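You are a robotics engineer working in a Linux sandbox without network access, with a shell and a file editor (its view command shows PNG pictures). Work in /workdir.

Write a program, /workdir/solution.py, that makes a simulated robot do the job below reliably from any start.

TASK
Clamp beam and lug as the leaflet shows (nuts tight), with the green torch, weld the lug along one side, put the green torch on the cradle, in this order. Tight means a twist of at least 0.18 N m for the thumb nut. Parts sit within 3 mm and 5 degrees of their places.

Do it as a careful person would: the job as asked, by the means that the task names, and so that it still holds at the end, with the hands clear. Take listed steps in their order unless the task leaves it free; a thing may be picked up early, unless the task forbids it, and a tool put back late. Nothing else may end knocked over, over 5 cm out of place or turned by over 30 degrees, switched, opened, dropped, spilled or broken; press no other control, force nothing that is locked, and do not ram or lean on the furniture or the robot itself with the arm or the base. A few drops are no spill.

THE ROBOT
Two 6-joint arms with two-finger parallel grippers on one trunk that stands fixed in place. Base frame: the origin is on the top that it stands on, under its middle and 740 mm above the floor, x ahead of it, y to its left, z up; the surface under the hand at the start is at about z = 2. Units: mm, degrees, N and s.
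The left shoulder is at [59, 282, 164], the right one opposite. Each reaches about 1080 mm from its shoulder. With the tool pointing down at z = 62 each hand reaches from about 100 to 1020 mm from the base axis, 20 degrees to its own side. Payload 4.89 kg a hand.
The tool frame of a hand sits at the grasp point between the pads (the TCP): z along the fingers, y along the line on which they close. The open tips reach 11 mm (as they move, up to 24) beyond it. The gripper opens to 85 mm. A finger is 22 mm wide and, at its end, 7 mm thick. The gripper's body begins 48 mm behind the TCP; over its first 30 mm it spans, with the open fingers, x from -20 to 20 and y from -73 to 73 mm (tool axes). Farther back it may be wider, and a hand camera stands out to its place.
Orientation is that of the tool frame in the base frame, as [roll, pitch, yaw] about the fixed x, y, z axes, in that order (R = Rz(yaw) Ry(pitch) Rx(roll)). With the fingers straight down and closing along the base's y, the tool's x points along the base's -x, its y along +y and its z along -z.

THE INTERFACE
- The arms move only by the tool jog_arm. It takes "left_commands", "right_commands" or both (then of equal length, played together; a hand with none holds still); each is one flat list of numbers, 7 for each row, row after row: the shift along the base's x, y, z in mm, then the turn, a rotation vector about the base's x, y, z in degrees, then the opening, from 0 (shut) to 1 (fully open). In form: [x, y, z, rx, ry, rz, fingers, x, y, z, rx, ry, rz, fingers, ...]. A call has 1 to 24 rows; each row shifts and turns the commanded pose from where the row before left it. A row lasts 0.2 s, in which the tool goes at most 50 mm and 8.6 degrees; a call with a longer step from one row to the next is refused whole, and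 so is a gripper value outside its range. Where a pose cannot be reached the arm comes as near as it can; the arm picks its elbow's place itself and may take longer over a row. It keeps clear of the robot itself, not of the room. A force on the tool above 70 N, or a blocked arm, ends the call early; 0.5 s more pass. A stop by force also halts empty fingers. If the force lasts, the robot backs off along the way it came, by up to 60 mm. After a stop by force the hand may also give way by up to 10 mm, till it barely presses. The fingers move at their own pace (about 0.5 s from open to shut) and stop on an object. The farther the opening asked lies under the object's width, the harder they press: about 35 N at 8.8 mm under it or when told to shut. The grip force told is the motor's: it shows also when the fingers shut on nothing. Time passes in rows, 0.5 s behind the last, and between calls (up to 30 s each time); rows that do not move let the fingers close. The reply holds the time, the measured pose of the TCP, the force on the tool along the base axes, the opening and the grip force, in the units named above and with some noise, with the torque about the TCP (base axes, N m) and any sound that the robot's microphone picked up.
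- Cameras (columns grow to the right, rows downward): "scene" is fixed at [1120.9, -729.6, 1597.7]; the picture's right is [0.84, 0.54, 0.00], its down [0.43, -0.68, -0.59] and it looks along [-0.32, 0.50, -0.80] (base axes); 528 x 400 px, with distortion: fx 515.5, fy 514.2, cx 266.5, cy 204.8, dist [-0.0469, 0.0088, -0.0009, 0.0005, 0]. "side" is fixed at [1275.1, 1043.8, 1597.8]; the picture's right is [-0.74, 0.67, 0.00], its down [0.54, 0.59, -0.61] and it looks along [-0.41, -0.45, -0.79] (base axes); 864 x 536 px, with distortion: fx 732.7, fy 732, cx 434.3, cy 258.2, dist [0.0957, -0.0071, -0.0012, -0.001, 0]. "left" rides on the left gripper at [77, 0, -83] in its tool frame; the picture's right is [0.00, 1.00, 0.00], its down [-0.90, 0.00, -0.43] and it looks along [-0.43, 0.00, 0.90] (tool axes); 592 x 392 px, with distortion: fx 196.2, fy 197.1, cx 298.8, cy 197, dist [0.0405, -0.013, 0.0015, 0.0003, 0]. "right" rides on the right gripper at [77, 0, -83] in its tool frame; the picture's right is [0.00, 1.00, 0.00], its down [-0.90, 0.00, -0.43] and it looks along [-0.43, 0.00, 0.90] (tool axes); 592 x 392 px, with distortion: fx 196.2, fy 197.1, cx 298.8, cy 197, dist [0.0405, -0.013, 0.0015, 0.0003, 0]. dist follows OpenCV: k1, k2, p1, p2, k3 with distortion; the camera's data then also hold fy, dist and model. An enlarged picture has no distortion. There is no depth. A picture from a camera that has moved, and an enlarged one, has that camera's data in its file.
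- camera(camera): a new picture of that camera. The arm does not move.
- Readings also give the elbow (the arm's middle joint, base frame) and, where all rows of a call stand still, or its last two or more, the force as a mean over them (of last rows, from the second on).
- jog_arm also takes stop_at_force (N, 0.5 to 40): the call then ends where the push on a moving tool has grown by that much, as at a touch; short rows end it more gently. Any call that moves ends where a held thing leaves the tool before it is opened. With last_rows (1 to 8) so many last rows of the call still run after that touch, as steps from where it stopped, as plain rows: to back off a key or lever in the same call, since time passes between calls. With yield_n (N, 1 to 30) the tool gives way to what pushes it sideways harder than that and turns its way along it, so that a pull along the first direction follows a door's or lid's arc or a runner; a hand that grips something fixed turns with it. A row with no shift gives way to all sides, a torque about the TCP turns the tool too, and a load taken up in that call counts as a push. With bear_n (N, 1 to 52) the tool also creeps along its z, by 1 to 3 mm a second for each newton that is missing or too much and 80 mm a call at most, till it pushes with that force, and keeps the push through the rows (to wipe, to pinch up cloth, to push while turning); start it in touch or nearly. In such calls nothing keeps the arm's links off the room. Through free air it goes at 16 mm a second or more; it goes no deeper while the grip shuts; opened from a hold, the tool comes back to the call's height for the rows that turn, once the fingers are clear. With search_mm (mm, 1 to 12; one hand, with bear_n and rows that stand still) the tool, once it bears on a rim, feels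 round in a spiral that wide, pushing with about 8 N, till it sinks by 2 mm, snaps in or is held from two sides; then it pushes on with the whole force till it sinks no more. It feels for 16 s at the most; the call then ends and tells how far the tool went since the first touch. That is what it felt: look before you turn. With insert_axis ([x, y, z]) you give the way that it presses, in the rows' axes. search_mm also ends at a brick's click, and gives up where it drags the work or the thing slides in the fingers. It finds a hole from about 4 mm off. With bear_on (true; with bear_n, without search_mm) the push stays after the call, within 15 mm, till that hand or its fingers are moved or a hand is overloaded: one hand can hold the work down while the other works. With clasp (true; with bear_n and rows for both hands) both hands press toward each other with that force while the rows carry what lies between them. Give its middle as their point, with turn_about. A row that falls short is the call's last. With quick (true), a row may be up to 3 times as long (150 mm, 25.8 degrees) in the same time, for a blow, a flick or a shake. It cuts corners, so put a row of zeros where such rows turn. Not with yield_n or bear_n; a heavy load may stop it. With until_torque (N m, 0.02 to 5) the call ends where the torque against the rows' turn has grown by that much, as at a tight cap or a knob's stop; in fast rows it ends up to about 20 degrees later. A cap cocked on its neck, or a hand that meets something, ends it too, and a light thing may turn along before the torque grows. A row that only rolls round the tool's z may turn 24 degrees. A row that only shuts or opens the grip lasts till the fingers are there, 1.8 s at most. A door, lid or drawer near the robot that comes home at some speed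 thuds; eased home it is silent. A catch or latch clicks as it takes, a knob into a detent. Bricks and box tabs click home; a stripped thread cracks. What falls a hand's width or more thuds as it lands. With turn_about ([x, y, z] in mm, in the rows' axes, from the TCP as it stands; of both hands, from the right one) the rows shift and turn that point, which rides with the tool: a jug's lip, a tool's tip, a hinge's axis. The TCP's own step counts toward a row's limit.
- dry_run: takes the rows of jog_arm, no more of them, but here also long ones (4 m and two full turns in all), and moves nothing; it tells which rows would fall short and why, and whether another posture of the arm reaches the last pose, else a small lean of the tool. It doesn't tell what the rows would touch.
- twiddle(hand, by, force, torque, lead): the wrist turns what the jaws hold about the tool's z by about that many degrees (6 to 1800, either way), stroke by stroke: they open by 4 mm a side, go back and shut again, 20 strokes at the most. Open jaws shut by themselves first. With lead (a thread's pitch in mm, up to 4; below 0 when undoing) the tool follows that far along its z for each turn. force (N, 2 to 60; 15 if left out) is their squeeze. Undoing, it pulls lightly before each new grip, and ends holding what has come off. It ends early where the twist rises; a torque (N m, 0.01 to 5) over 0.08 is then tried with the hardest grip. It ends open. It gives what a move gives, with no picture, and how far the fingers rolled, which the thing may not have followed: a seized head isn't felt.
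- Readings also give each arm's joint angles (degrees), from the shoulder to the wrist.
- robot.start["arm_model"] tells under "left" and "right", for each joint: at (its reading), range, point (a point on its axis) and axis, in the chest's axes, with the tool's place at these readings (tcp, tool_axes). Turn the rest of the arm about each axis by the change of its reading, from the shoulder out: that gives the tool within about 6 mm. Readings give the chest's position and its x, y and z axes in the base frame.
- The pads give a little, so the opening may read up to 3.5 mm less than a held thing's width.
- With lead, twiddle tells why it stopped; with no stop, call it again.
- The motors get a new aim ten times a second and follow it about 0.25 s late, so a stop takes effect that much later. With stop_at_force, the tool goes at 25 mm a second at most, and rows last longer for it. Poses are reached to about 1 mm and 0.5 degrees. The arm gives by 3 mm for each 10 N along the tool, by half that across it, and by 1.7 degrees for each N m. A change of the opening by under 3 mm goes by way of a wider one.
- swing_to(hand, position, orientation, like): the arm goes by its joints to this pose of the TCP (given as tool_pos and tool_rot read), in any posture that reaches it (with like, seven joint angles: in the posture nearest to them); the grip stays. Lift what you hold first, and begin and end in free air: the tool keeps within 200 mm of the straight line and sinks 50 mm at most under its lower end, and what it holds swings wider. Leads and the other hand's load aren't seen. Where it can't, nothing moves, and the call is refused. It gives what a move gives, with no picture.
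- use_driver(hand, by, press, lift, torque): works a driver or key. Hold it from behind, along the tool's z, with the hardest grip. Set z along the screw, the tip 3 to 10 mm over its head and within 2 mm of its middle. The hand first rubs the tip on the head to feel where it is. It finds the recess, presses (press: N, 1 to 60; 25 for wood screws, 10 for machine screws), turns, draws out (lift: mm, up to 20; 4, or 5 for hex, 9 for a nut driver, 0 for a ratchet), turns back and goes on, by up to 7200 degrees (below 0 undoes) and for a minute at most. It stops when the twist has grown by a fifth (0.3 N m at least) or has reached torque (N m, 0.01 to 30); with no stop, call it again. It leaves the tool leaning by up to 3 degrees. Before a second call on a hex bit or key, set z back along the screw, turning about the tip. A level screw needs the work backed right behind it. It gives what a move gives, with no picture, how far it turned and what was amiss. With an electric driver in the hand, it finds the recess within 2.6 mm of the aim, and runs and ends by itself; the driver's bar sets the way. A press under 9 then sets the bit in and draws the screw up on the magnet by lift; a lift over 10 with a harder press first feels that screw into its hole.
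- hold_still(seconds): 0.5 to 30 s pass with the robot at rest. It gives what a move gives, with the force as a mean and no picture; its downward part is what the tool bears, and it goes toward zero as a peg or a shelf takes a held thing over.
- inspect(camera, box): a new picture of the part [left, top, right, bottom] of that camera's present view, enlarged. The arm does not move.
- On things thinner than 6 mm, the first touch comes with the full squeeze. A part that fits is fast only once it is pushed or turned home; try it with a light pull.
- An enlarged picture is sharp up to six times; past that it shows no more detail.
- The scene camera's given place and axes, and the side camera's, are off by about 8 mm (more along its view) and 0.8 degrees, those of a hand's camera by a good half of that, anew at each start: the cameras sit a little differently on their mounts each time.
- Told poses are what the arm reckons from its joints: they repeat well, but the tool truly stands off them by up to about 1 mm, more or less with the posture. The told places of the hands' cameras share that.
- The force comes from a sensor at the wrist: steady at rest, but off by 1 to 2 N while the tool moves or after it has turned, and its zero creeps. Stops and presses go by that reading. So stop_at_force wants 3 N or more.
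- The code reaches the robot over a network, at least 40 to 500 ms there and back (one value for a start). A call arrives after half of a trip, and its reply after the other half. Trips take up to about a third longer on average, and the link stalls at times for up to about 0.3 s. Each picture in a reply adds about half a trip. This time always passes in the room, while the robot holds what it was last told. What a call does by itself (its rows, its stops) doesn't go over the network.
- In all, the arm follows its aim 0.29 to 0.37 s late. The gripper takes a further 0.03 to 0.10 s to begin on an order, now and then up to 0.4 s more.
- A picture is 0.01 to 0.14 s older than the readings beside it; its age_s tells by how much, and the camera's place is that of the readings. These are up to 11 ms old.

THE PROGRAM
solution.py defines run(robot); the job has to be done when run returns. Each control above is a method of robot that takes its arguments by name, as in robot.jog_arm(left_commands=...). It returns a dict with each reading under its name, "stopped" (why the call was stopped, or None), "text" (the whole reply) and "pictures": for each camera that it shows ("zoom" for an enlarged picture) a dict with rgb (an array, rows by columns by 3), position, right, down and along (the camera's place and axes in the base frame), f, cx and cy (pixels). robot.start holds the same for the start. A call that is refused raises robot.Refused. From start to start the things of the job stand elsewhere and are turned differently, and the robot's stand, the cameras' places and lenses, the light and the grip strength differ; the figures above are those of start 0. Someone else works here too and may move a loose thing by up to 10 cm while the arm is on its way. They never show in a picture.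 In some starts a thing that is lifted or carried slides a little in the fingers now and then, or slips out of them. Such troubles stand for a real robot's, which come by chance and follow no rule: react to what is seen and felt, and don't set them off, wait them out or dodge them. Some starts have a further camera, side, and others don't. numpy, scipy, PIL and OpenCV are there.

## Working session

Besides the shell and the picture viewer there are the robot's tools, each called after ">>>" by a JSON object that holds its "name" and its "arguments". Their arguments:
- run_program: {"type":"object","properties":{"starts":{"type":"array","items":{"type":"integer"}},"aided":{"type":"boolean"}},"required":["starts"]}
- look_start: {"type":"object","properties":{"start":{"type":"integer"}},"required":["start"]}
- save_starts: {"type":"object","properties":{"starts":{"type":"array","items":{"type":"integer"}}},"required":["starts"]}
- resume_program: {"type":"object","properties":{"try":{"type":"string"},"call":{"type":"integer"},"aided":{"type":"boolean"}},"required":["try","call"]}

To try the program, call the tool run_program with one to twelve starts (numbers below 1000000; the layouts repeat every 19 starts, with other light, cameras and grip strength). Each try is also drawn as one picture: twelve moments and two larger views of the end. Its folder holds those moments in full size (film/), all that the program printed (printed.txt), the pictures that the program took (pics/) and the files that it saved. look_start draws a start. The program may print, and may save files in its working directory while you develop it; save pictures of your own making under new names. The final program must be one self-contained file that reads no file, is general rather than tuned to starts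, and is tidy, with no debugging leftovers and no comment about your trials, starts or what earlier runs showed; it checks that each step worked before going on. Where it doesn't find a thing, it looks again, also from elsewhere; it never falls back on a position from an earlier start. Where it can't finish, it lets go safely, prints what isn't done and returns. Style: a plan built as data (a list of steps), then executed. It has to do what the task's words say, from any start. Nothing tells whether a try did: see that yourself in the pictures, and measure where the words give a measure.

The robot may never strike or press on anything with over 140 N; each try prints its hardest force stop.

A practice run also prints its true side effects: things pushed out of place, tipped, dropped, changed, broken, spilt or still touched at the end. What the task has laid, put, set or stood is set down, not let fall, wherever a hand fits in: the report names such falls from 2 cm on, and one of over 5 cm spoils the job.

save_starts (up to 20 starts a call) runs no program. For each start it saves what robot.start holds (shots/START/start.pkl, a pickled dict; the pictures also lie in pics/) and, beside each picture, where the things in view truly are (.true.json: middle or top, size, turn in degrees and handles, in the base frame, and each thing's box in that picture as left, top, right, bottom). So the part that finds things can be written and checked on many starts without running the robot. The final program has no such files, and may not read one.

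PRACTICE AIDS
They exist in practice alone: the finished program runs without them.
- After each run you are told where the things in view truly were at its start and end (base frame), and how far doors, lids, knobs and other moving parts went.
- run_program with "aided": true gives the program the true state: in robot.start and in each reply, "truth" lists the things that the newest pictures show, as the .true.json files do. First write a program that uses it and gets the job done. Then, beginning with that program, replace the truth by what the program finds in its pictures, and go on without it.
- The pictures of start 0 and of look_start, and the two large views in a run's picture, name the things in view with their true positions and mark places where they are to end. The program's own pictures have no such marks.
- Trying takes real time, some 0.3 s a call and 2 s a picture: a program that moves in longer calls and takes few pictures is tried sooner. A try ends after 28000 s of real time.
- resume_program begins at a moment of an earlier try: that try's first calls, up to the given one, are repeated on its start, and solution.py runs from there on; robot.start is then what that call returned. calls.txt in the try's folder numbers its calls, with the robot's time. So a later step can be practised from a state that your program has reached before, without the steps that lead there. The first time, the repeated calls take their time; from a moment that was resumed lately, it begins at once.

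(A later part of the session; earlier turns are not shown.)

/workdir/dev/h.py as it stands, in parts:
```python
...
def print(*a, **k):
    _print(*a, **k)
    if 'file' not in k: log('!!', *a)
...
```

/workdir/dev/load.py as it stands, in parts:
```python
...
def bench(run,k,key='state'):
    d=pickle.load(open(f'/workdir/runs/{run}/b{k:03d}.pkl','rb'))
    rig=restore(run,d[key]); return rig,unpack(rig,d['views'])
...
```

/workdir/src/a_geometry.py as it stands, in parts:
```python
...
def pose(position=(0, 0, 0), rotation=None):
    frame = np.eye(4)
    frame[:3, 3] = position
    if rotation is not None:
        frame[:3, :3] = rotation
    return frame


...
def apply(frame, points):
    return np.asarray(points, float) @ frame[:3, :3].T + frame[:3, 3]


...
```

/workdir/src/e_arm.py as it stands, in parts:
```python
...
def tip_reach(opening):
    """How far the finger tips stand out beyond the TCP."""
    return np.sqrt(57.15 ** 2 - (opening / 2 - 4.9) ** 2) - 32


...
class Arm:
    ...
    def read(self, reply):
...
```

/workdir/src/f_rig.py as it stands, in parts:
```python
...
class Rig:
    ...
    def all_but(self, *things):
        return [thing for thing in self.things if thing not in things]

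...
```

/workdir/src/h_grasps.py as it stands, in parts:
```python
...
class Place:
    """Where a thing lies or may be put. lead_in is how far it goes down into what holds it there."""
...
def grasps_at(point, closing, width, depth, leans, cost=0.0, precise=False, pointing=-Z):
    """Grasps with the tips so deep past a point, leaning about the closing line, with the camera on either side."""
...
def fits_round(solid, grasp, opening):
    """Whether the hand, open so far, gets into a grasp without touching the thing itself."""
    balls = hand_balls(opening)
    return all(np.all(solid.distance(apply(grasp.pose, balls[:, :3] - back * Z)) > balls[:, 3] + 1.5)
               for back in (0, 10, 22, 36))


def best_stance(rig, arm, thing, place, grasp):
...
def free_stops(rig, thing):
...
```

```bash
cd /workdir; cat src/e_arm.py src/f_rig.py src/g_survey.py
```

```text
# ---------------------------------------------------------------- the arms

FULL_OPENING, SHOVING_OPENING, EMPTY_OPENING = 85, 6, 1.5
UPPER_ARM, FOREARM, WRIST, HAND = 425, 392, 100, 242
SHOULDER_ASIDE, ELBOW_ASIDE, WRIST_ASIDE = 138, 7, 134
REST_JOINTS = np.array([2, -34, 101, 77, 90, 2.0])
POINTING_DOWN = np.diag([-1.0, 1, -1])


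def tip_reach(opening):
    """How far the finger tips stand out beyond the TCP."""
    return np.sqrt(57.15 ** 2 - (opening / 2 - 4.9) ** 2) - 32


def hand_balls(opening):
    """Balls (x, y, z, radius) in the tool frame that make up the hand; the last three are its camera."""
    pad, tip = opening / 2, tip_reach(opening)
    finger = [(x, pad + 3.7, tip - back, 3.7) for x in (-7.3, 0, 7.3) for back in (3.7, 11, 19, 27, 34)]
    finger += [(x, pad + y, tip - 1, 1) for x in (-10, 10) for y in (1, 6)]
    for x in (-5, 5):
        finger += [(x, pad + 7.5, tip - 17, 5), (x, pad + 10, tip - 27, 8), (x, pad + 14, tip - 39, 11),
                   (x, pad + 21, tip - 50, 11), (x, pad / 2 + 40, tip / 2 - 61, 11), (x, 50 + pad / 5, -66 - pad / 2, 12),
                   (2 * x, pad / 2 + 11, tip / 2 - 61, 10), (2 * x, 6, -58, 10)]
    finger = np.array(finger)
    plug = [(-32, 0, -102, 22), (-44, 0, -168, 7), *itertools.product([-48], (-12, 12), (-89, -116), [6])]
    body = [(0, 12, -100, 38), (0, -12, -100, 38), (0, 0, -135, 42), (0, 0, -175, 42),
            (55, 0, -120, 22), (83, 9, -96, 28), (83, -9, -96, 28)]
    return np.vstack([finger, finger * [1, -1, 1, 1], plug, body])


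def chain(start, end, radius, count):
    shares = np.linspace(0, 1, count)[:, None]
    centres = start[:, None] + shares * (end - start)[:, None]
    return np.concatenate([centres, np.full((*centres.shape[:2], 1), radius)], axis=2)


def ball_gaps(a, b):
    """The narrowest gap between two sets of balls, for each posture."""
    between = np.linalg.norm(a[..., :, None, :3] - b[..., None, :, :3], axis=-1)
    return (between - a[..., :, None, 3] - b[..., None, :, 3]).min((-2, -1))


class Arm:
    """One arm's geometry and newest readings. The left arm is worked out as a mirrored right arm."""

    SHOULDER_BALLS, LINK_BALLS = 5, 35

    def __init__(self, side, start):
        model = start["arm_model"][side]
        self.side = side
        self.base = np.add(start["chest position"], model["point"][0])
        self.mirror = np.array([1, 1 if side == "right" else -1, 1])
        limits = np.delete(model["range"], 2, axis=0)
        self.low = np.maximum(limits[:, 0] + 4, [-55, -50, 17, 15, 28, -180])
        self.high = np.minimum(limits[:, 1] - 4, [75, 80, 148, 190, 152, 180])
        self.held = self.grip = self.held_width = self.held_from = None
        self.way_out = []
        self.read(start)
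        self.aim = self.pose
        self.asked_opening = min(self.opening, FULL_OPENING)

    def read(self, reply):
        def reading(name):
            return np.array(reply[f"{self.side}_{name}"], float)

        self.pose = pose(reading("tool_pos"), Rotation.from_euler("xyz", reading("tool_rot"), degrees=True).as_matrix())
        self.force, self.torque = reading("contact_force"), reading("wrist_torque")
        self.opening, self.squeeze = float(reading("opening")), float(reading("grasp_force"))
        self.joints = self.joints_for(self.pose)[0]

    def joints_for(self, frames):
        """Joint angles, elbow up, for tool poses; NaN where out of reach."""
        frames = np.reshape(frames, (-1, 4, 4))
        tool_x, tool_z = frames[:, :3, 0] * self.mirror, frames[:, :3, 2] * self.mirror
        wrist = (frames[:, :3, 3] - self.base) * self.mirror - HAND * tool_z
        with np.errstate(invalid="ignore"):
            swing = np.arctan2(wrist[:, 1], wrist[:, 0]) - np.arcsin(WRIST_ASIDE / np.hypot(*wrist[:, :2].T))
            ahead = np.outer(np.cos(swing), X) + np.outer(np.sin(swing), Y)
            lean = np.arccos(np.clip(np.sum(tool_z * np.cross(Z, ahead), axis=1), -1, 1))
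            pitch = np.arctan2(-np.sum(tool_z * ahead, axis=1), -tool_z[:, 2])
            out, up = np.sum(wrist * ahead, axis=1) - WRIST * np.cos(pitch), wrist[:, 2] + WRIST * np.sin(pitch)
            elbow = np.arccos((out ** 2 + up ** 2 - UPPER_ARM ** 2 - FOREARM ** 2) / (2 * UPPER_ARM * FOREARM))
        lift = np.arctan2(out, up) - np.arctan2(FOREARM * np.sin(elbow), UPPER_ARM + FOREARM * np.cos(elbow))
        back = np.outer(np.sin(pitch), Z) - np.cos(pitch)[:, None] * ahead
        roll = np.arctan2(np.sum(tool_x * np.cross(tool_z, back), axis=1), np.sum(tool_x * back, axis=1))
        return np.degrees(np.column_stack([swing, lift, elbow, lift + elbow - pitch, lean, roll]))

    def allows(self, joints):
        return np.all((joints >= self.low) & (joints <= self.high), axis=-1)

    def posture(self, joints):
        """Tool poses and the balls of the links, from the shoulder out, for rows of joint angles."""
        swing, lift, elbow, bend, lean, roll = np.radians(np.reshape(joints, (-1, 6))).T[..., None]
        ahead = np.cos(swing) * X + np.sin(swing) * Y
        aside = np.cross(Z, ahead)
        upper = UPPER_ARM * (np.sin(lift) * ahead + np.cos(lift) * Z)
        fore = upper + FOREARM * (np.sin(lift + elbow) * ahead + np.cos(lift + elbow) * Z)
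        pitch = lift + elbow - bend
        back = np.sin(pitch) * Z - np.cos(pitch) * ahead
        wrist = fore + WRIST_ASIDE * aside - WRIST * back
        tool_z = np.cos(lean) * aside - np.sin(lean) * (np.sin(pitch) * ahead + np.cos(pitch) * Z)
        tool_x = np.cos(roll) * back + np.sin(roll) * np.cross(tool_z, back)
        balls = np.concatenate([chain(100 * aside, 160 * aside, 61, 2),
                                chain(SHOULDER_ASIDE * aside, upper + SHOULDER_ASIDE * aside, 52, 12),
                                chain(upper + 20 * aside, upper + 140 * aside, 60, 3),
                                chain(upper + ELBOW_ASIDE * aside, fore + ELBOW_ASIDE * aside, 42, 10),
                                chain(fore - 15 * aside, fore + 90 * aside, 45, 3),
                                chain(wrist + 115 * back, wrist + 40 * back, 45, 3),
                                chain(wrist - 18 * tool_z, wrist + 25 * tool_z, 45, 2)], axis=1)
        balls[..., :3] = balls[..., :3] * self.mirror + self.base
        frames = np.tile(np.eye(4), (len(balls), 1, 1))
        frames[:, :3, 3] = (wrist + HAND * tool_z) * self.mirror + self.base
        frames[:, :3, 0], frames[:, :3, 2] = tool_x * self.mirror, tool_z * self.mirror
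        frames[:, :3, 1] = np.cross(frames[:, :3, 2], frames[:, :3, 0])
        return frames, balls

    def balls(self, joints=None, opening=None, held=None):
        """The links, the hand and a held thing (posed in the tool frame) as balls, for each row of joint angles."""
        frames, links = self.posture(self.joints if joints is None else joints)
        hand = hand_balls(self.opening if opening is None else opening)
        if held is not None:
            points = apply(held.pose, held.solid.points[::max(1, len(held.solid.points) // 150)])
            hand = np.vstack([hand, np.pad(points, ((0, 0), (0, 1)))])
        placed = np.tile(hand, (len(frames), 1, 1))
        placed[..., :3] = hand[:, :3] @ frames[:, :3, :3].transpose(0, 2, 1) + frames[:, None, :3, 3]
        return np.concatenate([links, placed], axis=1)


# ---------------------------------------------------------------- the robot, and what it knows of the bench

ROW_SHIFT, ROW_TURN, ROW_SECONDS, ROWS_IN_CALL = 45, 7.5, 0.2, 24


def calls_along(frames, pace):
    """Cuts a way into calls that start and end gently. Each is a list of shifts and turns."""
    lengths = [max(gap(a, b) / np.array([ROW_SHIFT, ROW_TURN])) / pace + 1e-9 for a, b in zip(frames, frames[1:])]
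    marks = np.cumsum([0, *lengths])
    calls = int(np.ceil(marks[-1] / (ROWS_IN_CALL - 2)))
    count = int(np.ceil(marks[-1] / calls)) + 2
    speeds = np.tile([min(k + 1, count - k, 3) for k in range(count)], calls)
    places = np.interp(np.cumsum([0, *speeds]) / speeds.sum() * marks[-1], marks, np.arange(len(marks)))
    before = np.minimum(places.astype(int), len(frames) - 2)
    stops = [blend(frames[k], frames[k + 1], place - k) for k, place in zip(before, places)]
    rows = [[*(b[:3, 3] - a[:3, 3]), *spin_of(b[:3, :3] @ a[:3, :3].T)] for a, b in zip(stops, stops[1:])]
    return [rows[k:k + count] for k in range(0, len(rows), count)]


def strides(a, b):
    """How far apart two postures are, in steps that move the arm by about a finger's width."""
    return np.max(np.abs(b - a) / [1, 1, 1.5, 3, 3, 6], axis=-1)


def filled_in(postures):
    legs = [np.linspace(a, b, int(strides(a, b)) + 2)[1:] for a, b in zip(postures, postures[1:])]
    return np.vstack([postures[0], *legs])


def winding_way(start, goal, clear):
    """Grows clear branches from both ends till two of them meet, and cuts the corners that can be cut."""
    rng = np.random.default_rng(0)
    trees = [[start]], [[goal]]
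    for k in range(1500):
        own, other = trees[k % 2], trees[1 - k % 2]
        target = start + rng.uniform(size=6) * (goal - start) + rng.normal(size=6) * [8, 15, 20, 25, 25, 20]
        branch = min(own, key=lambda postures: strides(postures[-1], target))
        tip = branch[-1] + (target - branch[-1]) * min(1, rng.choice([2, 5, 12, 30]) / strides(branch[-1], target))
        if clear([branch[-1], tip]):
            own.append([*branch, tip])
            meeting = min(other, key=lambda postures: strides(postures[-1], tip))
            if clear([tip, meeting[-1]]):
                ahead, way = (own[-1] + meeting[::-1])[::-1 if k % 2 else 1], [start]
                while len(ahead) > 1:
                    ahead = ahead[next((n for n in range(len(ahead) - 1, 1, -1) if clear([way[-1], ahead[n]])), 1):]
                    way.append(ahead[0])
                return way
    return None


class Rig:
    """Moves the arms round the known things, and takes pictures.

    unsettled maps each thing that is not known to be at rest to the trail of points along which it last went.
    """

    def __init__(self, robot):
        self.robot = robot
        self.arms = {side: Arm(side, robot.start) for side in ("left", "right")}
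        self.finders = {camera: View(camera, picture, []) for camera, picture in robot.start["pictures"].items()}
        self.eyes = {side: inverse(arm.pose) @ self.finders[side].told for side, arm in self.arms.items()}
        self.mounts = {camera: np.eye(4) for camera in self.finders}
        self.things = []
        self.fitted = []
        self.unsettled = {}
        self.failures = []
        self.homes = {}

    def other(self, arm):
        return self.arms["left" if arm.side == "right" else "right"]

    def all_but(self, *things):
        return [thing for thing in self.things if thing not in things]

    def one(self, name):
        return next(thing for thing in self.things if thing.name == name)

    def call(self, control, **arguments):
        reply = getattr(self.robot, control)(**arguments)
        for arm in self.arms.values():
            arm.read(reply)
            if arm.held:
                arm.held.pose = arm.pose @ arm.grip
        return reply

    # ------------------------------------------------------------ pictures

    def robot_balls(self):
        return np.vstack([arm.balls()[0] for arm in self.arms.values()])

    def finder(self, camera):
        """The camera's whole field as it stands now, without a new picture."""
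        view = self.finders[camera]
        if camera in self.arms:
            view.told = self.arms[camera].pose @ self.eyes[camera]
        view.robot_balls = self.robot_balls()
        return view.mounted(self.mounts[camera])

    def look(self, camera, point=None, radius=0):
        """A picture of what lies within the radius of a point, or else of the field beside the fingers."""
        finder = self.finder(camera)
        middle, half = finder.size * [0.5, 0.34], finder.size * 0.34
        if point is not None:
            around = finder.project(point + radius * np.vstack([finder.pose[:3, 1], -finder.pose[:3, 1]]))[0]
            half = finder.size / 2 * np.clip(np.ptp(around[:, 1]) / finder.size[1], 1 / 6, 1)
            middle = np.clip(around.mean(0), half, finder.size - half)
        reply = self.robot.inspect(camera=camera, box=np.append(middle - half, middle + half).round(1).tolist())
        return View(camera, reply["pictures"]["zoom"], finder.robot_balls).mounted(self.mounts[camera])

    def views_of(self, thing, margin=20):
        """Close pictures of a thing from each camera that has it in sight."""
        others = self.all_but(thing)
        points = apply(thing.pose, thing.solid.points)
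        return [self.look(camera, thing.middle, thing.solid.radius + margin) for camera in self.finders
                if self.finder(camera).shows(points, others).mean() > 0.3]

    # ------------------------------------------------------------ room

    def room(self, arm, joints, opening=None, held=None, things=None, other_joints=None):
        """The least room round an arm's links, round its hand and round a held thing, for each posture."""
        balls, others = arm.balls(joints, opening, held), self.other(arm).balls(other_joints)
        hand_end = Arm.LINK_BALLS + len(hand_balls(0))
        room = room_around(balls, things or self.all_but(arm.held))
        outermost = np.flatnonzero((others[0, :, 3] > 10) | (others[0, :, 3] < 2))
        to_other = ball_gaps(balls[:, [*outermost, *range(hand_end, balls.shape[1], 12)]], others[:, outermost])
        to_itself = ball_gaps(balls[:, hand_end - 3:hand_end], balls[:, :Arm.LINK_BALLS - 5])
        links = np.min([room[:, Arm.SHOULDER_BALLS:Arm.LINK_BALLS].min(1), to_other - 20, to_itself + 10], axis=0)
        return np.array([links, room[:, Arm.LINK_BALLS:hand_end].min(1), room[:, hand_end:].min(1, initial=40)])

    def way_to(self, arm, goal, wanted_room):
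        """Postures that lead from where the arm stands to the goal posture, clear of everything known."""
        held = arm.held.at(arm.grip) if arm.held else None
        ends = np.array([arm.joints, goal])
        room_at_ends = self.room(arm, ends, held=held) - 1
        lowest, highest = np.minimum(ends.min(0), arm.low) - 0.5, np.maximum(ends.max(0), arm.high) + 0.5
        lowest[0] = min(*ends[:, 0], 0) - 0.5

        def clear(postures):
            if not np.all((postures >= lowest) & (postures <= highest)):
                return False
            way = filled_in(postures)
            rising = room_at_ends[:, None] + wanted_room / 30 * strides(way[:, None], ends)
            needed = np.minimum(rising.min(2), wanted_room)
            return all(np.all(self.room(arm, way[::n], held=held) >= needed[:, ::n]) for n in (-7, 1))

        frames = arm.posture(ends)[0]
        detours = [[]]
        for height in frames[:, 2, 3].max() + np.array([0, 40, 80, 130, 200, 280]):
            raised = arm.joints_for([shifted(frame, (height - frame[2, 3]) * Z) for frame in frames])
            detours += [raised[:1], raised[1:], raised]
        ways = ([ends[0], *detour, goal] for detour in detours)
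        return next(filter(clear, ways), None) or winding_way(*ends, clear)

    # ------------------------------------------------------------ moves

    def jog(self, rows, **options):
        """Plays shifts and turns, given for each arm that is to move, and keeps track of the commanded poses."""
        commands = {f"{arm.side}_commands": [round(float(value), 4) for row in own
                                             for value in (*row, arm.asked_opening / FULL_OPENING)]
                    for arm, own in rows.items()}
        reply = self.call("jog_arm", **commands, **options)
        for arm, own in rows.items():
            for row in own:
                arm.aim = pose(arm.aim[:3, 3] + row[:3], spin(row[3:]) @ arm.aim[:3, :3])
            astray = reply["stopped"] or max(gap(arm.aim, arm.pose)) > 4
            arm.aim = blend(arm.aim, arm.pose, 1 if astray else 0.15)
        return reply

    def follow(self, arm, frames, pace=1.0, **options):
        """Moves the tool through the poses. Tells why it was stopped, if it was."""
        if arm.held:
            self.unsettled[arm.held] = np.array([arm.held.at(frame @ arm.grip).middle for frame in [arm.aim, *frames]])
        for rows in calls_along([arm.aim, *frames], pace):
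            stopped = self.jog({arm: rows}, **options)["stopped"]
            self.check_hold(arm)
            if stopped:
                return stopped
        return None

    def check_hold(self, arm):
        thing = arm.held
        if not thing or arm.opening > arm.held_width - 3:
            return
        self.set_fingers(arm, 0)
        arm.held_width = arm.opening
        if arm.opening > EMPTY_OPENING:
            raise Trouble(f"the {thing.name} is no longer held as it was taken")
        trail, arm.held = self.unsettled[thing], None
        self.unsettled[thing] = trail[:np.linalg.norm(trail - thing.middle, axis=1).argmin() + 1]
        self.set_fingers(arm, SHOVING_OPENING)
        raise Trouble(f"the {thing.name} slipped out of the fingers")

    def move(self, arm, goal, pace=0.5):
        """Goes straight to a pose, with nothing expected in the way."""
        stopped = self.follow(arm, [goal], pace)
        if stopped or gap(arm.pose, goal)[0] > 6:
            raise Trouble(f"the {arm.side} arm did not arrive ({stopped})")

    def feel_to(self, arm, goal, force, speed):
        """Creeps to a pose, in mm a second, or till the tool meets something. Gives how far short it stopped."""
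        self.call("hold_still", seconds=0.5)
        way = unit(goal[:3, 3] - arm.pose[:3, 3])
        self.follow(arm, [goal], speed * ROW_SECONDS / ROW_SHIFT, stop_at_force=force)
        return (goal[:3, 3] - arm.pose[:3, 3]) @ way

    def set_fingers(self, arm, opening):
        arm.asked_opening = min(opening, FULL_OPENING)
        self.jog({arm: np.zeros((1, 6))})

    def travel(self, arm, goal):
        """Goes through free air to a posture."""
        if not arm.allows(goal):
            raise Trouble(f"a place is out of the {arm.side} arm's reach")
        for wanted_room, pace in ((22, 0.7 if arm.held else 1), (8, 0.3)):
            way = self.way_to(arm, goal, wanted_room)
            if way:
                break
        else:
            raise Trouble(f"no clear way for the {arm.side} arm")
        frames = arm.posture(filled_in(way))[0]
        stopped = self.follow(arm, frames[1:], pace)
        if stopped or gap(arm.pose, frames[-1])[0] > 8:
            raise Trouble(f"the {arm.side} arm did not arrive ({stopped})")

    def park(self, arm):
        if np.abs(arm.joints - REST_JOINTS).max() > 3:
            self.travel(arm, REST_JOINTS)


# ---------------------------------------------------------------- looking the bench over

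CLEAR, SURE, PLAUSIBLE = 0.68, 0.58, 0.45
HAND_MOUNT_PLAY = np.array([5, 5, 6, 0.6, 0.6, 0.6])
FIXED_MOUNT_PLAY = np.array([8, 8, 18, 0.9, 0.9, 0.9])
VIEW_PLAY = (0.3, 0.3, 0.3, 0.04, 0.04, 0.04)
PARTS = ("beam", "shoe", "shoe", "strap", "strap", "nut", "nut", "lug", "torch")


def station(position, yaw, lean=(0, 0, 0)):
    return pose(position, spin(lean) @ spin(yaw * Z) @ POINTING_DOWN)


STATIONS = {"left": [station((540, 380, 290), -90, (18, 0, 0)), station((530, 320, 290), 80, (18, 0, 0)),
                     station((530, 400, 370), 125, (38, 26, 0)), station((590, 270, 290), 160, (0, 8, 0))],
            "right": [station((540, -150, 300), -90), station((550, -130, 300), 90, (-5, 0, 0)),
                      station((500, 130, 290), 90, (20, 0, 0)), station((590, 70, 290), 150, (12, 8, 0))]}


def by_edges(levels, period, colour=None, rest=np.eye(4)):
    return lambda rig, views, thing: standing_guesses(views, thing.solid, levels, period, colour, rest)


def by_paint(colour):
    def guesses(rig, views, thing):
        others = rig.all_but(thing, *rig.unsettled)
        blobs = [blob for blob in colour_blobs(views, colour, others)[:3] if len(blob) > 100]
        for blob in blobs:
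            yield from tumbled_guesses(views, thing.solid, colour, blob, others)
    return guesses


def by_falling(rig, views, thing):
    if thing in rig.unsettled:
        others = rig.all_but(*rig.unsettled)
        yield from shaken_guesses(views, thing, pose(thing.middle), (4, 4, 4, 15, 15, 10), others)
        for scatter in (30, 60, 110):
            yield from fallen_guesses(views, thing.solid, rig.unsettled[thing], scatter, others)


def by_host(host, offset, scatter):
    def guesses(rig, views, thing):
        frame = rig.one(host).pose @ offset
        yield from (frame, rig.one(host).pose @ turn_by(180) @ offset)
        frame = rig.homes.get(thing.name, frame)
        yield from shaken_guesses(views, thing.at(frame), frame, scatter, rig.all_but(thing, *rig.unsettled))
    return guesses


SEARCHES = {
    "leaflet": (LEAFLET, [by_edges([0, 265], 360)]),
    "card": (CARD, [by_edges([0, 169], 360)]),
    "welder": (WELDER, [by_host("earth lead", WELDER_ON_LEAD, (30, 30, 0, 0, 0, 10)), by_edges([20, 280], 360, "red")]),
    "board": (BOARD, [by_edges([14, 28], 360)]),
    "holder": (HOLDER, [by_edges([8, 26], 180)]),
    "cradle": (CRADLE, [by_edges([4], 180)]),
    "beam": (BEAM, [by_edges([80], 180), by_edges([46], 180, rest=resting(BEAM, Y)), by_falling]),
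    "shoe": (SHOE, [by_paint("blue"), by_falling]),
    "strap": (STRAP, [by_paint("yellow"), by_falling]),
    "nut": (NUT, [by_edges([floor + NUT_HEIGHT], 1, "brass", pose(floor * Z)) for floor in (0, PLATE_TOP, 14)]
            + [by_edges([13], 1, "brass", resting(NUT, Z)), by_falling]),
    "lug": (LUG, [by_host("holder", LUG_IN_HOLDER, (20, 1.5, 0.5, 8, 3, 2)),
                  by_edges([6], 360, rest=resting(LUG, Y)), by_falling]),
    "torch": (TORCH, [by_host("cradle", TORCH_IN_CRADLE, (15, 2, 3, 25, 3, 3)), by_falling]),
}


def find(rig, views, thing, needed=PLAUSIBLE):
    """Searches the pictures for a thing, and notes it among the known things if they bear it out so well."""
    guesses = (guess for search in SEARCHES[thing.name][1] for guess in search(rig, views, thing))
    if thing.pose is not None:
        guesses = itertools.chain([thing.pose], guesses)
    play = FREE if thing.name in PARTS else STANDING
    score, found = best_fit(views, thing, guesses, play, rig.all_but(thing, *rig.unsettled), max(needed, SURE))
    if score > needed:
        thing.pose = shifted(found, -min(apply(found, thing.solid.corners)[:, 2].min(), 0) * Z)
        rig.things = [*rig.all_but(thing), thing]
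        rig.unsettled.pop(thing, None)
        rig.homes.setdefault(thing.name, thing.pose)
    return score > needed


def overview(rig):
    """The bench from the hands at rest and, half by half, from the fixed cameras."""
    for side in ("right", "left"):
        rig.park(rig.arms[side])
    return [rig.look("left"), rig.look("right"), *[rig.look(camera, np.array([450, y, 70]), 350)
                                                   for camera in rig.finders if camera not in rig.arms for y in (-90, 380)]]


def tour(rig, offset=(0, 0, 0)):
    """Pictures of the bench from all cameras, those on the hands at several stations."""
    views = overview(rig)
    for side, stations in STATIONS.items():
        arm = rig.arms[side]
        rig.set_fingers(arm, FULL_OPENING)
        for frame in stations:
            rig.travel(arm, arm.joints_for(shifted(frame, offset * arm.mirror))[0])
            views.append(rig.look(side))
        rig.park(arm)
    return views


def find_all(rig, views, things):
    """Finds the things, if need be with further pictures from elsewhere."""
    for offset, needed in ((None, 0.62), ((0, 0, 0), 0.56), ((40, 40, 30), 0.52), ((-50, 10, 20), 0.48)):
        if offset and things:
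            views = views[-8:] + tour(rig, offset)
        things = [thing for thing in things
                  if not find(rig, views, thing, needed if thing in rig.unsettled else PLAUSIBLE)]
    if things:
        raise Trouble(f"the {things[0].name} is nowhere to be seen")


def calibrate(rig, views, landmarks, share):
    """Works out how the cameras sit on their mounts, from things that stand level on the bench."""
    plays = {camera: share * (HAND_MOUNT_PLAY if camera in rig.arms else FIXED_MOUNT_PLAY) for camera in rig.mounts}
    corrections = fit(views, dict.fromkeys(landmarks, STANDING), others=rig.things, reaches=(6, 5, 4, 3, 2, 1.5, 1, 1),
                      view_play=VIEW_PLAY, mount_plays=plays)
    rig.mounts = {camera: mount @ corrections[camera] for camera, mount in rig.mounts.items()}
    for view in views:
        view.mounted(rig.mounts[view.camera])


def survey(rig):
    """Finds the plate, tunes the cameras on it, and then finds everything else."""
    rig.things, rig.homes = [], {}
    views = tour(rig)
    plate = Thing("plate", PLATE, standing_guesses(views[:1], PLATE, [PLATE_TOP], 180)[0])
    calibrate(rig, views, [plate], 1)
    holes_apart = [plate.pose @ pose([x, y, 0]) for x in range(-100, 101, 50) for y in (-50, 0, 50)]
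    plate.pose = max(holes_apart, key=lambda frame: support(views, plate.at(frame))[0])
    if support(views, plate)[0] < SURE:
        rig.mounts = dict.fromkeys(rig.mounts, np.eye(4))
        raise Trouble("the plate is nowhere to be seen")
    fittings = [Thing("earth lead", FEET_AND_EARTH_LEAD, plate.pose @ turn_by(yaw)) for yaw in (0, 180)]
    rig.things = [plate, max(fittings, key=lambda thing: support(views, thing, [plate], 2)[0])]
    for name in ("leaflet", "card", "board"):
        find(rig, views, Thing(name, SEARCHES[name][0], None))
    calibrate(rig, views, [thing for thing in rig.things if thing.name in ("plate", "board")], 0.3)
    find_all(rig, views, [Thing(name, SEARCHES[name][0], None) for name in ("welder", "holder", "cradle")])
    find_all(rig, views, [Thing(name, SEARCHES[name][0], None) for name in PARTS])
```

```bash
cd /workdir; cat src/i_handling.py src/j_weld.py src/k_plan.py; cat /tmp/p7.py /tmp/p.py
```

```text
# ---------------------------------------------------------------- taking things and putting them down

FIXTURES = ("plate", "board", "holder", "cradle")
SIGNS = ("card", "leaflet")
CLOSE_PLAY = (3, 3, 3, 2, 2, 2)
CLOSE_VIEW_PLAY = (0.7, 0.7, 0.7, 0.08, 0.08, 0.08)
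SLIDE = (13, 0, 13, 0, 20, 0)
HOVER, OVERTRAVEL = 8, 2.5


def measure(rig, thing, guess=lambda views: ()):
    """Fits a thing to close pictures, among the things that stand fast. Tells whether the pictures bear it out."""
    rig.call("hold_still", seconds=0.5)
    views, others = rig.views_of(thing), rig.all_but(thing)
    landmarks = [other for other in others if other.name in FIXTURES or other in rig.fitted]
    freedom = np.array([1, 1, 1, 0, 0, 0] if thing.name == "nut" else [1] * 6) + 1e-4
    best, found = PLAUSIBLE, None
    for retry in (False, True):
        seen = thing.at(thing.pose)
        if retry:
            guesses = itertools.chain([thing.pose], guess(views))
            seen.pose = best_fit(views, thing, guesses, freedom * FREE, others, CLEAR)[1]
        for view in views:
            view.mounted(rig.mounts[view.camera])
        fit(views, {seen: freedom * CLOSE_PLAY}, landmarks, others, (2.5, 2, 1.5, 1, 0.7), CLOSE_VIEW_PLAY)
        score = support(views, seen, others)[0]
        if score > best:
            best, found = score + 0.05, seen.pose
        if score > CLEAR:
            break
    if found is not None:
        thing.pose = found
    return found is not None


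def measure_grip(rig, arm):
    """Finds out how the held thing sits in the fingers. Gives by how many mm or degrees that has changed."""
    thing, before = arm.held, arm.grip
    seen = measure(rig, thing, lambda views: shaken_guesses(views, thing, arm.pose, SLIDE, rig.all_but(thing)))
    rig.check_hold(arm)
    if not seen:
        raise Trouble(f"the {thing.name} cannot be made out in the fingers")
    arm.grip = inverse(arm.pose) @ thing.pose
    return max(gap(before, arm.grip))


def check_signs(rig):
    """Takes pictures of the bench with the arms out of the way, and notes where the signs now stand."""
    views = overview(rig)
    for sign in [thing for thing in rig.things if thing.name in SIGNS]:
        if support(views, sign, rig.things, 1.5)[0] < SURE:
            find(rig, views, sign)
    return views


def check_bench(rig):
    """Makes sure that the loose things are where they were, and finds those that are not."""
    views = check_signs(rig)
    for thing in rig.all_but(*rig.fitted):
        score, count = support(views, thing, rig.things, 1.5)
        if thing.name in PARTS and count > 40 and score < 0.3:
            rig.unsettled.setdefault(thing, thing.middle[None])
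    for thing, trail in rig.unsettled.items():
        below = trail[:1] * [1, 1, 0.5]
        views += [rig.look(camera, below[0], thing.solid.radius + 90)
                  for camera in rig.finders if rig.finder(camera).shows(below).all()]
    find_all(rig, views, list(rig.unsettled))


def take(rig, arm, thing, grasp, stance):
    rig.park(rig.other(arm))
    rig.set_fingers(arm, stance.opening)
    thing.pose = stance.place.pose
    rig.failures.append((arm, thing.pose @ grasp.pose))
    rig.travel(arm, arm.joints_for(thing.pose @ grasp.pose @ APPROACH)[0])
    rig.unsettled[thing] = thing.middle[None]
    upside_down = [thing.pose @ pose(21 * Z, spin(180 * X))] if thing.name == "nut" else []
    if not measure(rig, thing, lambda views: upside_down) or max(gap(thing.pose, stance.place.pose)) > 8:
        rig.failures.pop()
        raise Trouble(f"the {thing.name} is not where it was")

    tool = thing.pose @ grasp.pose
    rig.move(arm, tool @ APPROACH)
    arm.way_out = [arm.pose]
    if rig.feel_to(arm, tool, 8, 20) > 2.5:
        raise Trouble(f"the fingers met something on their way to the {thing.name}")
    rig.set_fingers(arm, 0)
    if not -4.5 < arm.opening - grasp.width < 2.5 or arm.opening < 1.5:
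        raise Trouble(f"the fingers missed the {thing.name}")

    rig.failures.pop()
    arm.held, arm.grip, arm.held_width = thing, inverse(grasp.pose), arm.opening
    arm.held_from, arm.way_out = replace(stance, place=replace(stance.place, pose=thing.pose)), []
    rig.move(arm, shifted(arm.pose, stance.lift), 0.15)
    measure_grip(rig, arm)


def line_up(rig, arm, place):
    """Brings the held thing to a pose, looking and correcting."""
    for tolerance in (0.5, 0.6, 0.8, 1, 1.5):
        rig.move(arm, place @ inverse(arm.grip), 0.2)
        if measure_grip(rig, arm) < tolerance:
            return
    raise Trouble(f"the {arm.held.name} does not keep its place in the fingers")


def lower(rig, arm, place):
    """Carries the held thing over a place, and lets it down till it is felt to rest there."""
    hover = shifted(place.pose, (place.lead_in + HOVER) * Z)
    rig.travel(arm, arm.joints_for(shifted(hover, 25 * Z) @ inverse(arm.grip))[0])
    measure_grip(rig, arm)
    for aside in (0 * X, 0 * X, X, -X, Y, -Y):
        line_up(rig, arm, shifted(hover, aside))
        goal = shifted(place.pose, aside) @ inverse(arm.grip)
        rig.move(arm, shifted(goal, (place.lead_in + 5) * Z))
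        if rig.feel_to(arm, shifted(goal, -OVERTRAVEL * Z), 8, 8) < OVERTRAVEL + (2 if place.is_seat else 6):
            return
        rig.move(arm, shifted(goal, (place.lead_in + HOVER) * Z), 0.1)
        measure_grip(rig, arm)
    raise Trouble(f"the {arm.held.name} does not go down into its place")


def let_go(rig, arm, opening):
    """Opens the fingers that far, and farther where there is room, and draws them back."""
    arm.held, arm.way_out = None, [arm.pose @ APPROACH]
    joints = arm.joints_for(in_steps([arm.pose, *arm.way_out]))
    wider = [wide for wide in np.minimum(opening + np.array([12, 25, 45]), FULL_OPENING)
             if rig.room(arm, joints, wide)[1].min() > 5]
    rig.set_fingers(arm, max([opening, *wider]))
    withdraw(rig, arm)


def withdraw(rig, arm):
    if arm.way_out:
        rig.follow(arm, arm.way_out, 0.25)
        arm.way_out = []


def screw_on(rig, arm):
    """Runs the nut down from the top of its stud, and tightens it."""
    if angle_between(arm.pose[:3, 2], -Z) > 5:
        raise Trouble("the nut has turned in the fingers")
    arm.held, arm.way_out = None, [arm.pose @ APPROACH]
    for _ in range(4):
        reply = rig.call("twiddle", hand=arm.side, by=1800, force=15, torque=0.3, lead=THREAD_PITCH)
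        arm.aim, arm.asked_opening = arm.pose, arm.opening
        if "rose to the torque" in reply["text"]:
            return
    raise Trouble("the nut does not get tight")


def put(rig, arm, stance):
    thing, place = arm.held, stance.place.pose
    try:
        lower(rig, arm, stance.place)
    except Trouble:
        if arm.held:
            rig.failures.append((arm, place @ inverse(arm.grip)))
        raise
    if thing.name == "nut" and stance.place.is_seat:
        screw_on(rig, arm)
        place = thing.pose = shifted(place, (POST_TOP + STRAP_THICKNESS - STUD_TOP) * Z)
    let_go(rig, arm, stance.opening)
    if not stance.place.is_seat:
        return
    if not measure(rig, thing):
        raise Trouble(f"the {thing.name} is not where it was put")
    del rig.unsettled[thing]
    distance, angle = gap(thing.pose, place)
    if distance > 2.2 or angle > 3.5:
        raise Trouble(f"the {thing.name} sits {distance:.1f} mm and {angle:.1f} degrees off its place")


def put_back(rig, arm):
    """Sets the held thing down where it came from, by feel alone if it cannot be lined up."""
    place = arm.held_from.place
    try:
        lower(rig, arm, place)
    except Trouble:
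        if not arm.held:
            raise
        goal = place.pose @ inverse(arm.grip)
        rig.travel(arm, arm.joints_for(shifted(goal, (place.lead_in + 30) * Z))[0])
        rig.feel_to(arm, goal, 5, 12)
    let_go(rig, arm, arm.held_from.opening)


def free_hands(rig):
    """Puts back what the hands hold, and draws them away."""
    for arm in (rig.arms["right"], rig.arms["left"]):
        if arm.held:
            put_back(rig, arm)
        elif arm.way_out:
            rig.set_fingers(arm, max(arm.asked_opening, arm.opening + 12 * (arm.squeeze > 3)))
            withdraw(rig, arm)
        rig.park(arm)


def push(rig, arm, frames, opening):
    """Slides a thing with the finger tips. The poses are: above, before it, touching, at the end, off it, above."""
    rig.set_fingers(arm, opening)
    rig.failures.append((arm, frames[2]))
    rig.travel(arm, arm.joints_for(frames[0])[0])
    arm.way_out = frames[:1]
    if rig.feel_to(arm, frames[1], 8, 20) < 3:
        for frame in frames[2:4]:
            rig.feel_to(arm, frame, 12, 18)
        arm.way_out = [arm.pose @ inverse(frames[3]) @ frame for frame in frames[4:]]
    withdraw(rig, arm)


def fit_part(rig, name):
    """Brings a loose part to its seat. If need be it is first shoved clear, or put down for a change of grip."""
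    for _ in range(6):
        check_bench(rig)
        loose = [thing for thing in rig.all_but(*rig.fitted) if thing.name == name]
        transfer = choose_transfer(rig, loose)
        if not transfer:
            arm, frames = choose_shove(rig, loose[0])
            rig.unsettled[loose[0]] = loose[0].middle[None]
            push(rig, arm, frames, SHOVING_OPENING)
            continue
        take(rig, transfer.arm, transfer.thing, transfer.grasp, transfer.take)
        put(rig, transfer.arm, transfer.leave)
        if transfer.leave.place.is_seat:
            if name == "shoe":
                transfer.thing.pose = transfer.leave.place.pose
            rig.fitted.append(transfer.thing)
            return
    raise Trouble(f"the {name} does not come to lie so that it can be fitted")


# ---------------------------------------------------------------- welding, and tidying up

STANDOFF, STAND_BACK, WELD_SPEED = 12.5, 40, 5.5
SEAM_END, BEAD_RIPPLE = LUG_HALF_LENGTH + 1, 0.9
TRIGGER_GRASP = grasps_at((-37, -0.7, 0), Y, 31.5, 9, (28,))[1]
TRIGGER_FREE, TRIGGER_PRESSED = 54, 27
SIGN_TOLERANCE = 25


def seam_frame(rig):
    """The middle of the corner on the lug's far side: x towards the lug, y along the corner, z up."""
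    lug = rig.one("lug").pose
    outward = unit(lug[:3, 1] * [1, 1, 0] * np.sign(lug[0, 1]))
    return pose(np.append(lug[:2, 3], BEAM_TOP) + LUG_HALF_THICKNESS * outward,
                np.column_stack([-outward, np.cross(outward, Z), Z]))


def torch_at_seam(rig, along, standoff):
    """The torch's pose with its nozzle aimed at 45 degrees into the corner."""
    return seam_frame(rig) @ pose(along * Y - NOZZLE_END - standoff * NOZZLE_WAY)


def bare_places(rig):
    """The places along the corner that show no bead. A bead is rippled, where the bare corner is smooth."""
    seam = seam_frame(rig)
    places = np.arange(-30, 31, 5)
    patch = grid((-1.5, -2.5), (1.5, 2.5), 0.25) @ [X + Z, Y] + 2.2 * (Z - X)
    ripples = np.full(len(places), -np.inf)
    for camera in rig.finders:
        view = rig.look(camera, seam[:3, 3], 40)
        for k, place in enumerate(places):
            points = apply(seam, patch + place * Y)
            if view.shows(points.reshape(-1, 3), rig.things).all():
                tone = cv2.remap(view.tone, np.float32(view.project(points)[0]), None, cv2.INTER_LINEAR).mean(2)
                ripples[k] = max(ripples[k], np.std(tone - ndimage.gaussian_filter1d(tone, 4, axis=1)) - view.grain)
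    seen = np.isfinite(ripples)
    if seen.mean() < 0.5:
        raise Trouble("the corner to be welded cannot be seen")
    return places[np.interp(places, places[seen], ripples[seen]) < BEAD_RIPPLE]


def take_torch(rig):
    """Takes the torch by the back of its handle; one that has fallen over goes back to its cradle first."""
    arm, torch, grasp = rig.arms["left"], rig.one("torch"), KINDS["torch"].grasps[0]
    check_bench(rig)
    for _ in range(2):
        stance = best_stance(rig, arm, torch, Place(torch.pose, KINDS["torch"].seat.lead_in), grasp)
        if stance.place:
            return take(rig, arm, torch, grasp, stance)
        fit_part(rig, "torch")
        rig.fitted.remove(torch)
    raise Trouble("the left hand cannot take the torch")


def lay_bead(rig, begin, end):
    """The left hand guides the torch; the right one goes along with it and pinches the trigger."""
    holder, helper = rig.arms["left"], rig.arms["right"]
    torch = holder.held
    line_up(rig, holder, torch_at_seam(rig, begin, STANDOFF))
    rig.set_fingers(helper, TRIGGER_FREE)
    rig.travel(helper, helper.joints_for(shifted(torch.pose @ TRIGGER_GRASP.pose, 50 * Z))[0])
    line_up(rig, holder, torch_at_seam(rig, begin, STANDOFF))

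    count = int(np.ceil((end - begin) / (WELD_SPEED * ROW_SECONDS)))
    rows = np.zeros((4 + count, 6))
    rows[4:, :3] = seam_frame(rig)[:3, 1] * (end - begin) / count
    try:
        if rig.feel_to(helper, torch.pose @ TRIGGER_GRASP.pose, 6, 15) > 2.5:
            raise Trouble("the fingers met something on their way to the trigger")
        helper.asked_opening = TRIGGER_PRESSED
        for part in np.array_split(rows, int(np.ceil(len(rows) / ROWS_IN_CALL))):
            stopped = rig.jog({holder: part, helper: part})["stopped"]
            if stopped or abs(helper.opening - TRIGGER_GRASP.width) > 1.8:
                raise Trouble(f"the weld was cut short ({stopped})")
    finally:
        rig.set_fingers(helper, TRIGGER_FREE)
        helper.way_out = [shifted(helper.pose, 50 * Z)]
    withdraw(rig, helper)
    rig.park(helper)
    rig.move(holder, torch_at_seam(rig, end, STAND_BACK) @ inverse(holder.grip), 0.2)


def weld(rig):
    """Welds what is bare of the corner, till the bead is seen to run from end to end."""
    take_torch(rig)
    arm = rig.arms["left"]
    for _ in range(3):
        rig.travel(arm, arm.joints_for(torch_at_seam(rig, SEAM_END, STAND_BACK) @ inverse(arm.grip))[0])
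        measure_grip(rig, arm)
        bare = bare_places(rig)
        if not len(bare):
            return
        begin, end = max(bare[0] - 8, -SEAM_END), min(bare[-1] + 8, SEAM_END)
        rig.move(arm, torch_at_seam(rig, begin, STAND_BACK) @ inverse(arm.grip), 0.2)
        lay_bead(rig, begin, end)
    raise Trouble("the bead does not run from end to end")


def hang_up_torch(rig):
    arm = rig.arms["left"]
    if arm.held:
        put(rig, arm, replace(arm.held_from, place=free_seats(rig, "torch")[0]))
    else:
        check_bench(rig)
        if max(gap(rig.one("torch").pose, rig.homes["torch"])) > 4:
            fit_part(rig, "torch")


def pushing_way(sign, home, height, lean):
    """Tool poses that set the open finger tips on a sign's face, slide it nearly home, and leave it."""
    face = sign.solid.points[sign.solid.points[:, 2] > height - 4, 0].max()
    touch = station((face, 0, height), 0, lean * Y) @ pose([-11, 0, -tip_reach(FULL_OPENING)])
    return [sign.pose @ pose([12, 0, 100]) @ touch, sign.pose @ pose(12 * X) @ touch, sign.pose @ touch,
            home @ pose(10 * X) @ touch, home @ pose(25 * X) @ touch, home @ pose([25, 0, 100]) @ touch]


def push_back(rig, sign):
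    ways = [(arm, pushing_way(sign, rig.homes[sign.name], height, lean))
            for arm in rig.arms.values() for height, lean in ((22, 30), (40, 32), (60, 36), (65, 30))]
    costs = [way_cost(rig, arm, sign, frames, FULL_OPENING) for arm, frames in ways]
    if min(costs) == np.inf:
        raise Trouble(f"no hand can reach the {sign.name}")
    push(rig, *ways[np.argmin(costs)], FULL_OPENING)


def restore_signs(rig):
    """The left shoulder shoves the card when the arm reaches far to the left."""
    for _ in range(3):
        check_signs(rig)
        shoved = [thing for thing in rig.things
                  if thing.name in SIGNS and gap(thing.pose, rig.homes[thing.name])[0] > SIGN_TOLERANCE]
        if not shoved:
            return
        push_back(rig, shoved[0])
    raise Trouble(f"the {shoved[0].name} does not go back to its place")


# ---------------------------------------------------------------- the plan

ATTEMPTS = 8


@dataclass
class Step:
    """A step that tidies up is taken even where an earlier step has failed."""
    title: str
    action: object
    arguments: tuple = ()
    tidies_up: bool = False


PLAN = [
    Step("look the bench over", survey),
    Step("stand the first shoe in its ringed holes", fit_part, ("shoe",)),
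    Step("stand the second shoe in its ringed holes", fit_part, ("shoe",)),
    Step("lay the beam into the shoes", fit_part, ("beam",)),
    Step("put the first strap on its stud", fit_part, ("strap",)),
    Step("put the second strap on its stud", fit_part, ("strap",)),
    Step("screw the first nut tight", fit_part, ("nut",)),
    Step("screw the second nut tight", fit_part, ("nut",)),
    Step("set the lug into the forks", fit_part, ("lug",)),
    Step("weld the lug along one side", weld),
    Step("put the torch on its cradle", hang_up_torch),
    Step("leave the card and the leaflet where they stood", restore_signs, tidies_up=True),
    Step("take the hands away", free_hands, tidies_up=True),
]


def carry_out(rig, step):
    for attempt in range(ATTEMPTS):
        try:
            if attempt or step.tidies_up:
                free_hands(rig)
            step.action(rig, *step.arguments)
            return True
        except (Trouble, rig.robot.Refused) as trouble:
            print(f"{step.title}: {trouble}")
    return False


def run(robot):
    rig, not_done = Rig(robot), []
    for step in PLAN:
        if (not_done and not step.tidies_up) or not carry_out(rig, step):
            not_done.append(step.title)
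    if not_done:
        print("Not done: " + "; ".join(not_done))
exec(open('/workdir/dev/load.py').read())
rig,_=bench('018_start57',69,'end')
n=[t for t in rig.all_but(*rig.fitted) if t.name=='nut' and t.pose[2,2]<0][0]; a=rig.arms['left']
stops=[s for s in free_stops(rig,n) if abs(s.pose[2,2])<0.5]; print(len(stops))
for g in KINDS['nut'].grasps[1::2]:
    lean=angle_between(g.pose[:3,2],-Z)
    if lean<100: continue
    print(round(lean),[fits_round(NUT,g,o) for o in (47,39)],best_stance(rig,a,n,Place(n.pose,15),g).cost, np.sort([best_stance(rig,a,n,s,g).cost for s in stops[::3]])[:3])
exec(open('/workdir/dev/sim.py').read().split("if __name__")[0])
for run in sys.argv[1:]:
    rig=state(run,6)
    rig.things=[t for t in rig.things if t.name!='welder']+[Thing('welder',WELDER,rig.one('earth lead').pose@WELDER_ON_LEAD)]
    n=max([t for t in rig.things if t.name=='nut'],key=lambda t:t.middle[0]); n.pose=shifted(free_seats(rig,'nut')[int(free_seats(rig,'nut')[1].pose[1,3]<free_seats(rig,'nut')[0].pose[1,3])].pose,-7*Z); rig.fitted.append(n)
    ok,out=play(rig,'nut'); print(run,ok,*out,sep='\n   ',flush=True)
```

```bash
cd /workdir; cat > /tmp/p8.py <<'EOF'
exec(open('/workdir/dev/load.py').read())
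rig,_=bench('018_start57',69,'end')
n=[t for t in rig.all_but(*rig.fitted) if t.name=='nut' and t.pose[2,2]<0][0]; a=rig.arms['left']
stops=[s for s in free_stops(rig,n) if abs(s.pose[2,2])<0.5]; print(len(stops), n.middle)
print(np.round(stops[0].pose,1))
for pt,d,lean in [(3,6.5,135),(3,6.5,155),(1,8.5,135),(0,10,135),(0,10,155),(-1.5,12,155),(2,7.5,135),(2,8,145),(4,6.5,125),(7,6,120)]:
  for g in grasps_at((0,0,pt),Y,29,d,(lean,),0.5):
    tip=apply(g.pose,[0,0,tip_reach(29)])
    print(pt,d,lean,'tip',tip.round(1),[fits_round(NUT,g,o) for o in (47,39)],round(best_stance(rig,a,n,Place(n.pose,15),g).cost,2), np.sort([best_stance(rig,a,n,s,g).cost for s in stops[::3]])[:3].round(2))
EOF
timeout 500 python /tmp/p8.py; cat /tmp/o1
```

```text
48 [599.71 492.68   8.5 ]
[[  0.   -1.    0.  563.9]
 [ -0.    0.    1.   91.6]
 [ -1.   -0.   -0.   56.1]
 [  0.    0.    0.    1. ]]
3 6.5 135 tip [-4.6  0.   7.6] [True, True] 3.2 [2.99 3.   3.  ]
3 6.5 135 tip [-4.6  0.   7.6] [True, True] 3.05 [3.17 3.19 3.21]
3 6.5 155 tip [-2.7  0.   8.9] [True, True] 1.17 [5.27 5.27 5.27]
3 6.5 155 tip [-2.7  0.   8.9] [True, True] 1.17 [inf inf inf]
1 8.5 135 tip [-6.  0.  7.] [True, True] 2.74 [inf inf inf]
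1 8.5 135 tip [-6.  0.  7.] [True, True] 2.6 [inf inf inf]
0 10 135 tip [-7.1  0.   7.1] [True, True] 2.78 [inf inf inf]
0 10 135 tip [-7.1  0.   7.1] [True, True] 2.64 [inf inf inf]
0 10 155 tip [-4.2  0.   9.1] [True, True] 1.26 [inf inf inf]
0 10 155 tip [-4.2  0.   9.1] [True, True] 1.26 [inf inf inf]
-1.5 12 155 tip [-5.1  0.   9.4] [True, True] 1.45 [inf inf inf]
-1.5 12 155 tip [-5.1  0.   9.4] [True, True] 1.45 [inf inf inf]
2 7.5 135 tip [-5.3  0.   7.3] [True, True] 2.96 [3.6  3.61 3.62]
2 7.5 135 tip [-5.3  0.   7.3] [True, True] 2.82 [3.79 3.81 3.83]
2 8 145 tip [-4.6  0.   8.6] [True, True] 2.39 [inf inf inf]
2 8 145 tip [-4.6  0.   8.6] [True, True] 2.27 [inf inf inf]
4 6.5 125 tip [-5.3  0.   7.7] [True, True] inf [2.05 2.07 2.07]
4 6.5 125 tip [-5.3  0.   7.7] [True, True] inf [2.22 2.23 2.25]
7 6 120 tip [-5.2  0.  10. ] [True, True] inf [1.33 1.34 1.35]
7 6 120 tip [-5.2  0.  10. ] [True, True] inf [1.48 1.49 1.5 ]
015_start36
   True
   SHOVE left [  6. -21.   0.] lean 60 room [24.  4. 40.] 108s
   nut [468. 479.] l w29 STOP to [660. 370.   9.] dn[-0. -0. -1.] cost 12.1 (4.1 1.0) lean 25 25 22s 2 4 2
   nut [660. 370.] l w29  to [490. 320. 156.] dn[-0. -0. -1.] cost 0.5 (0.5 0.0) lean 0 0 1s 2 2 2
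015_start64
   True
   nut [458. 479.] l w29 STOP to [319.  30.   9.] dn[ 0.  0. -1.] cost 13.0 (5.8 2.2) lean 45 45 16s 3 6 3
   nut [319.  30.] l w29  to [489. 320. 155.] dn[ 0.  0. -1.] cost 0.5 (0.5 0.0) lean 0 0 2s 3 4 2
```

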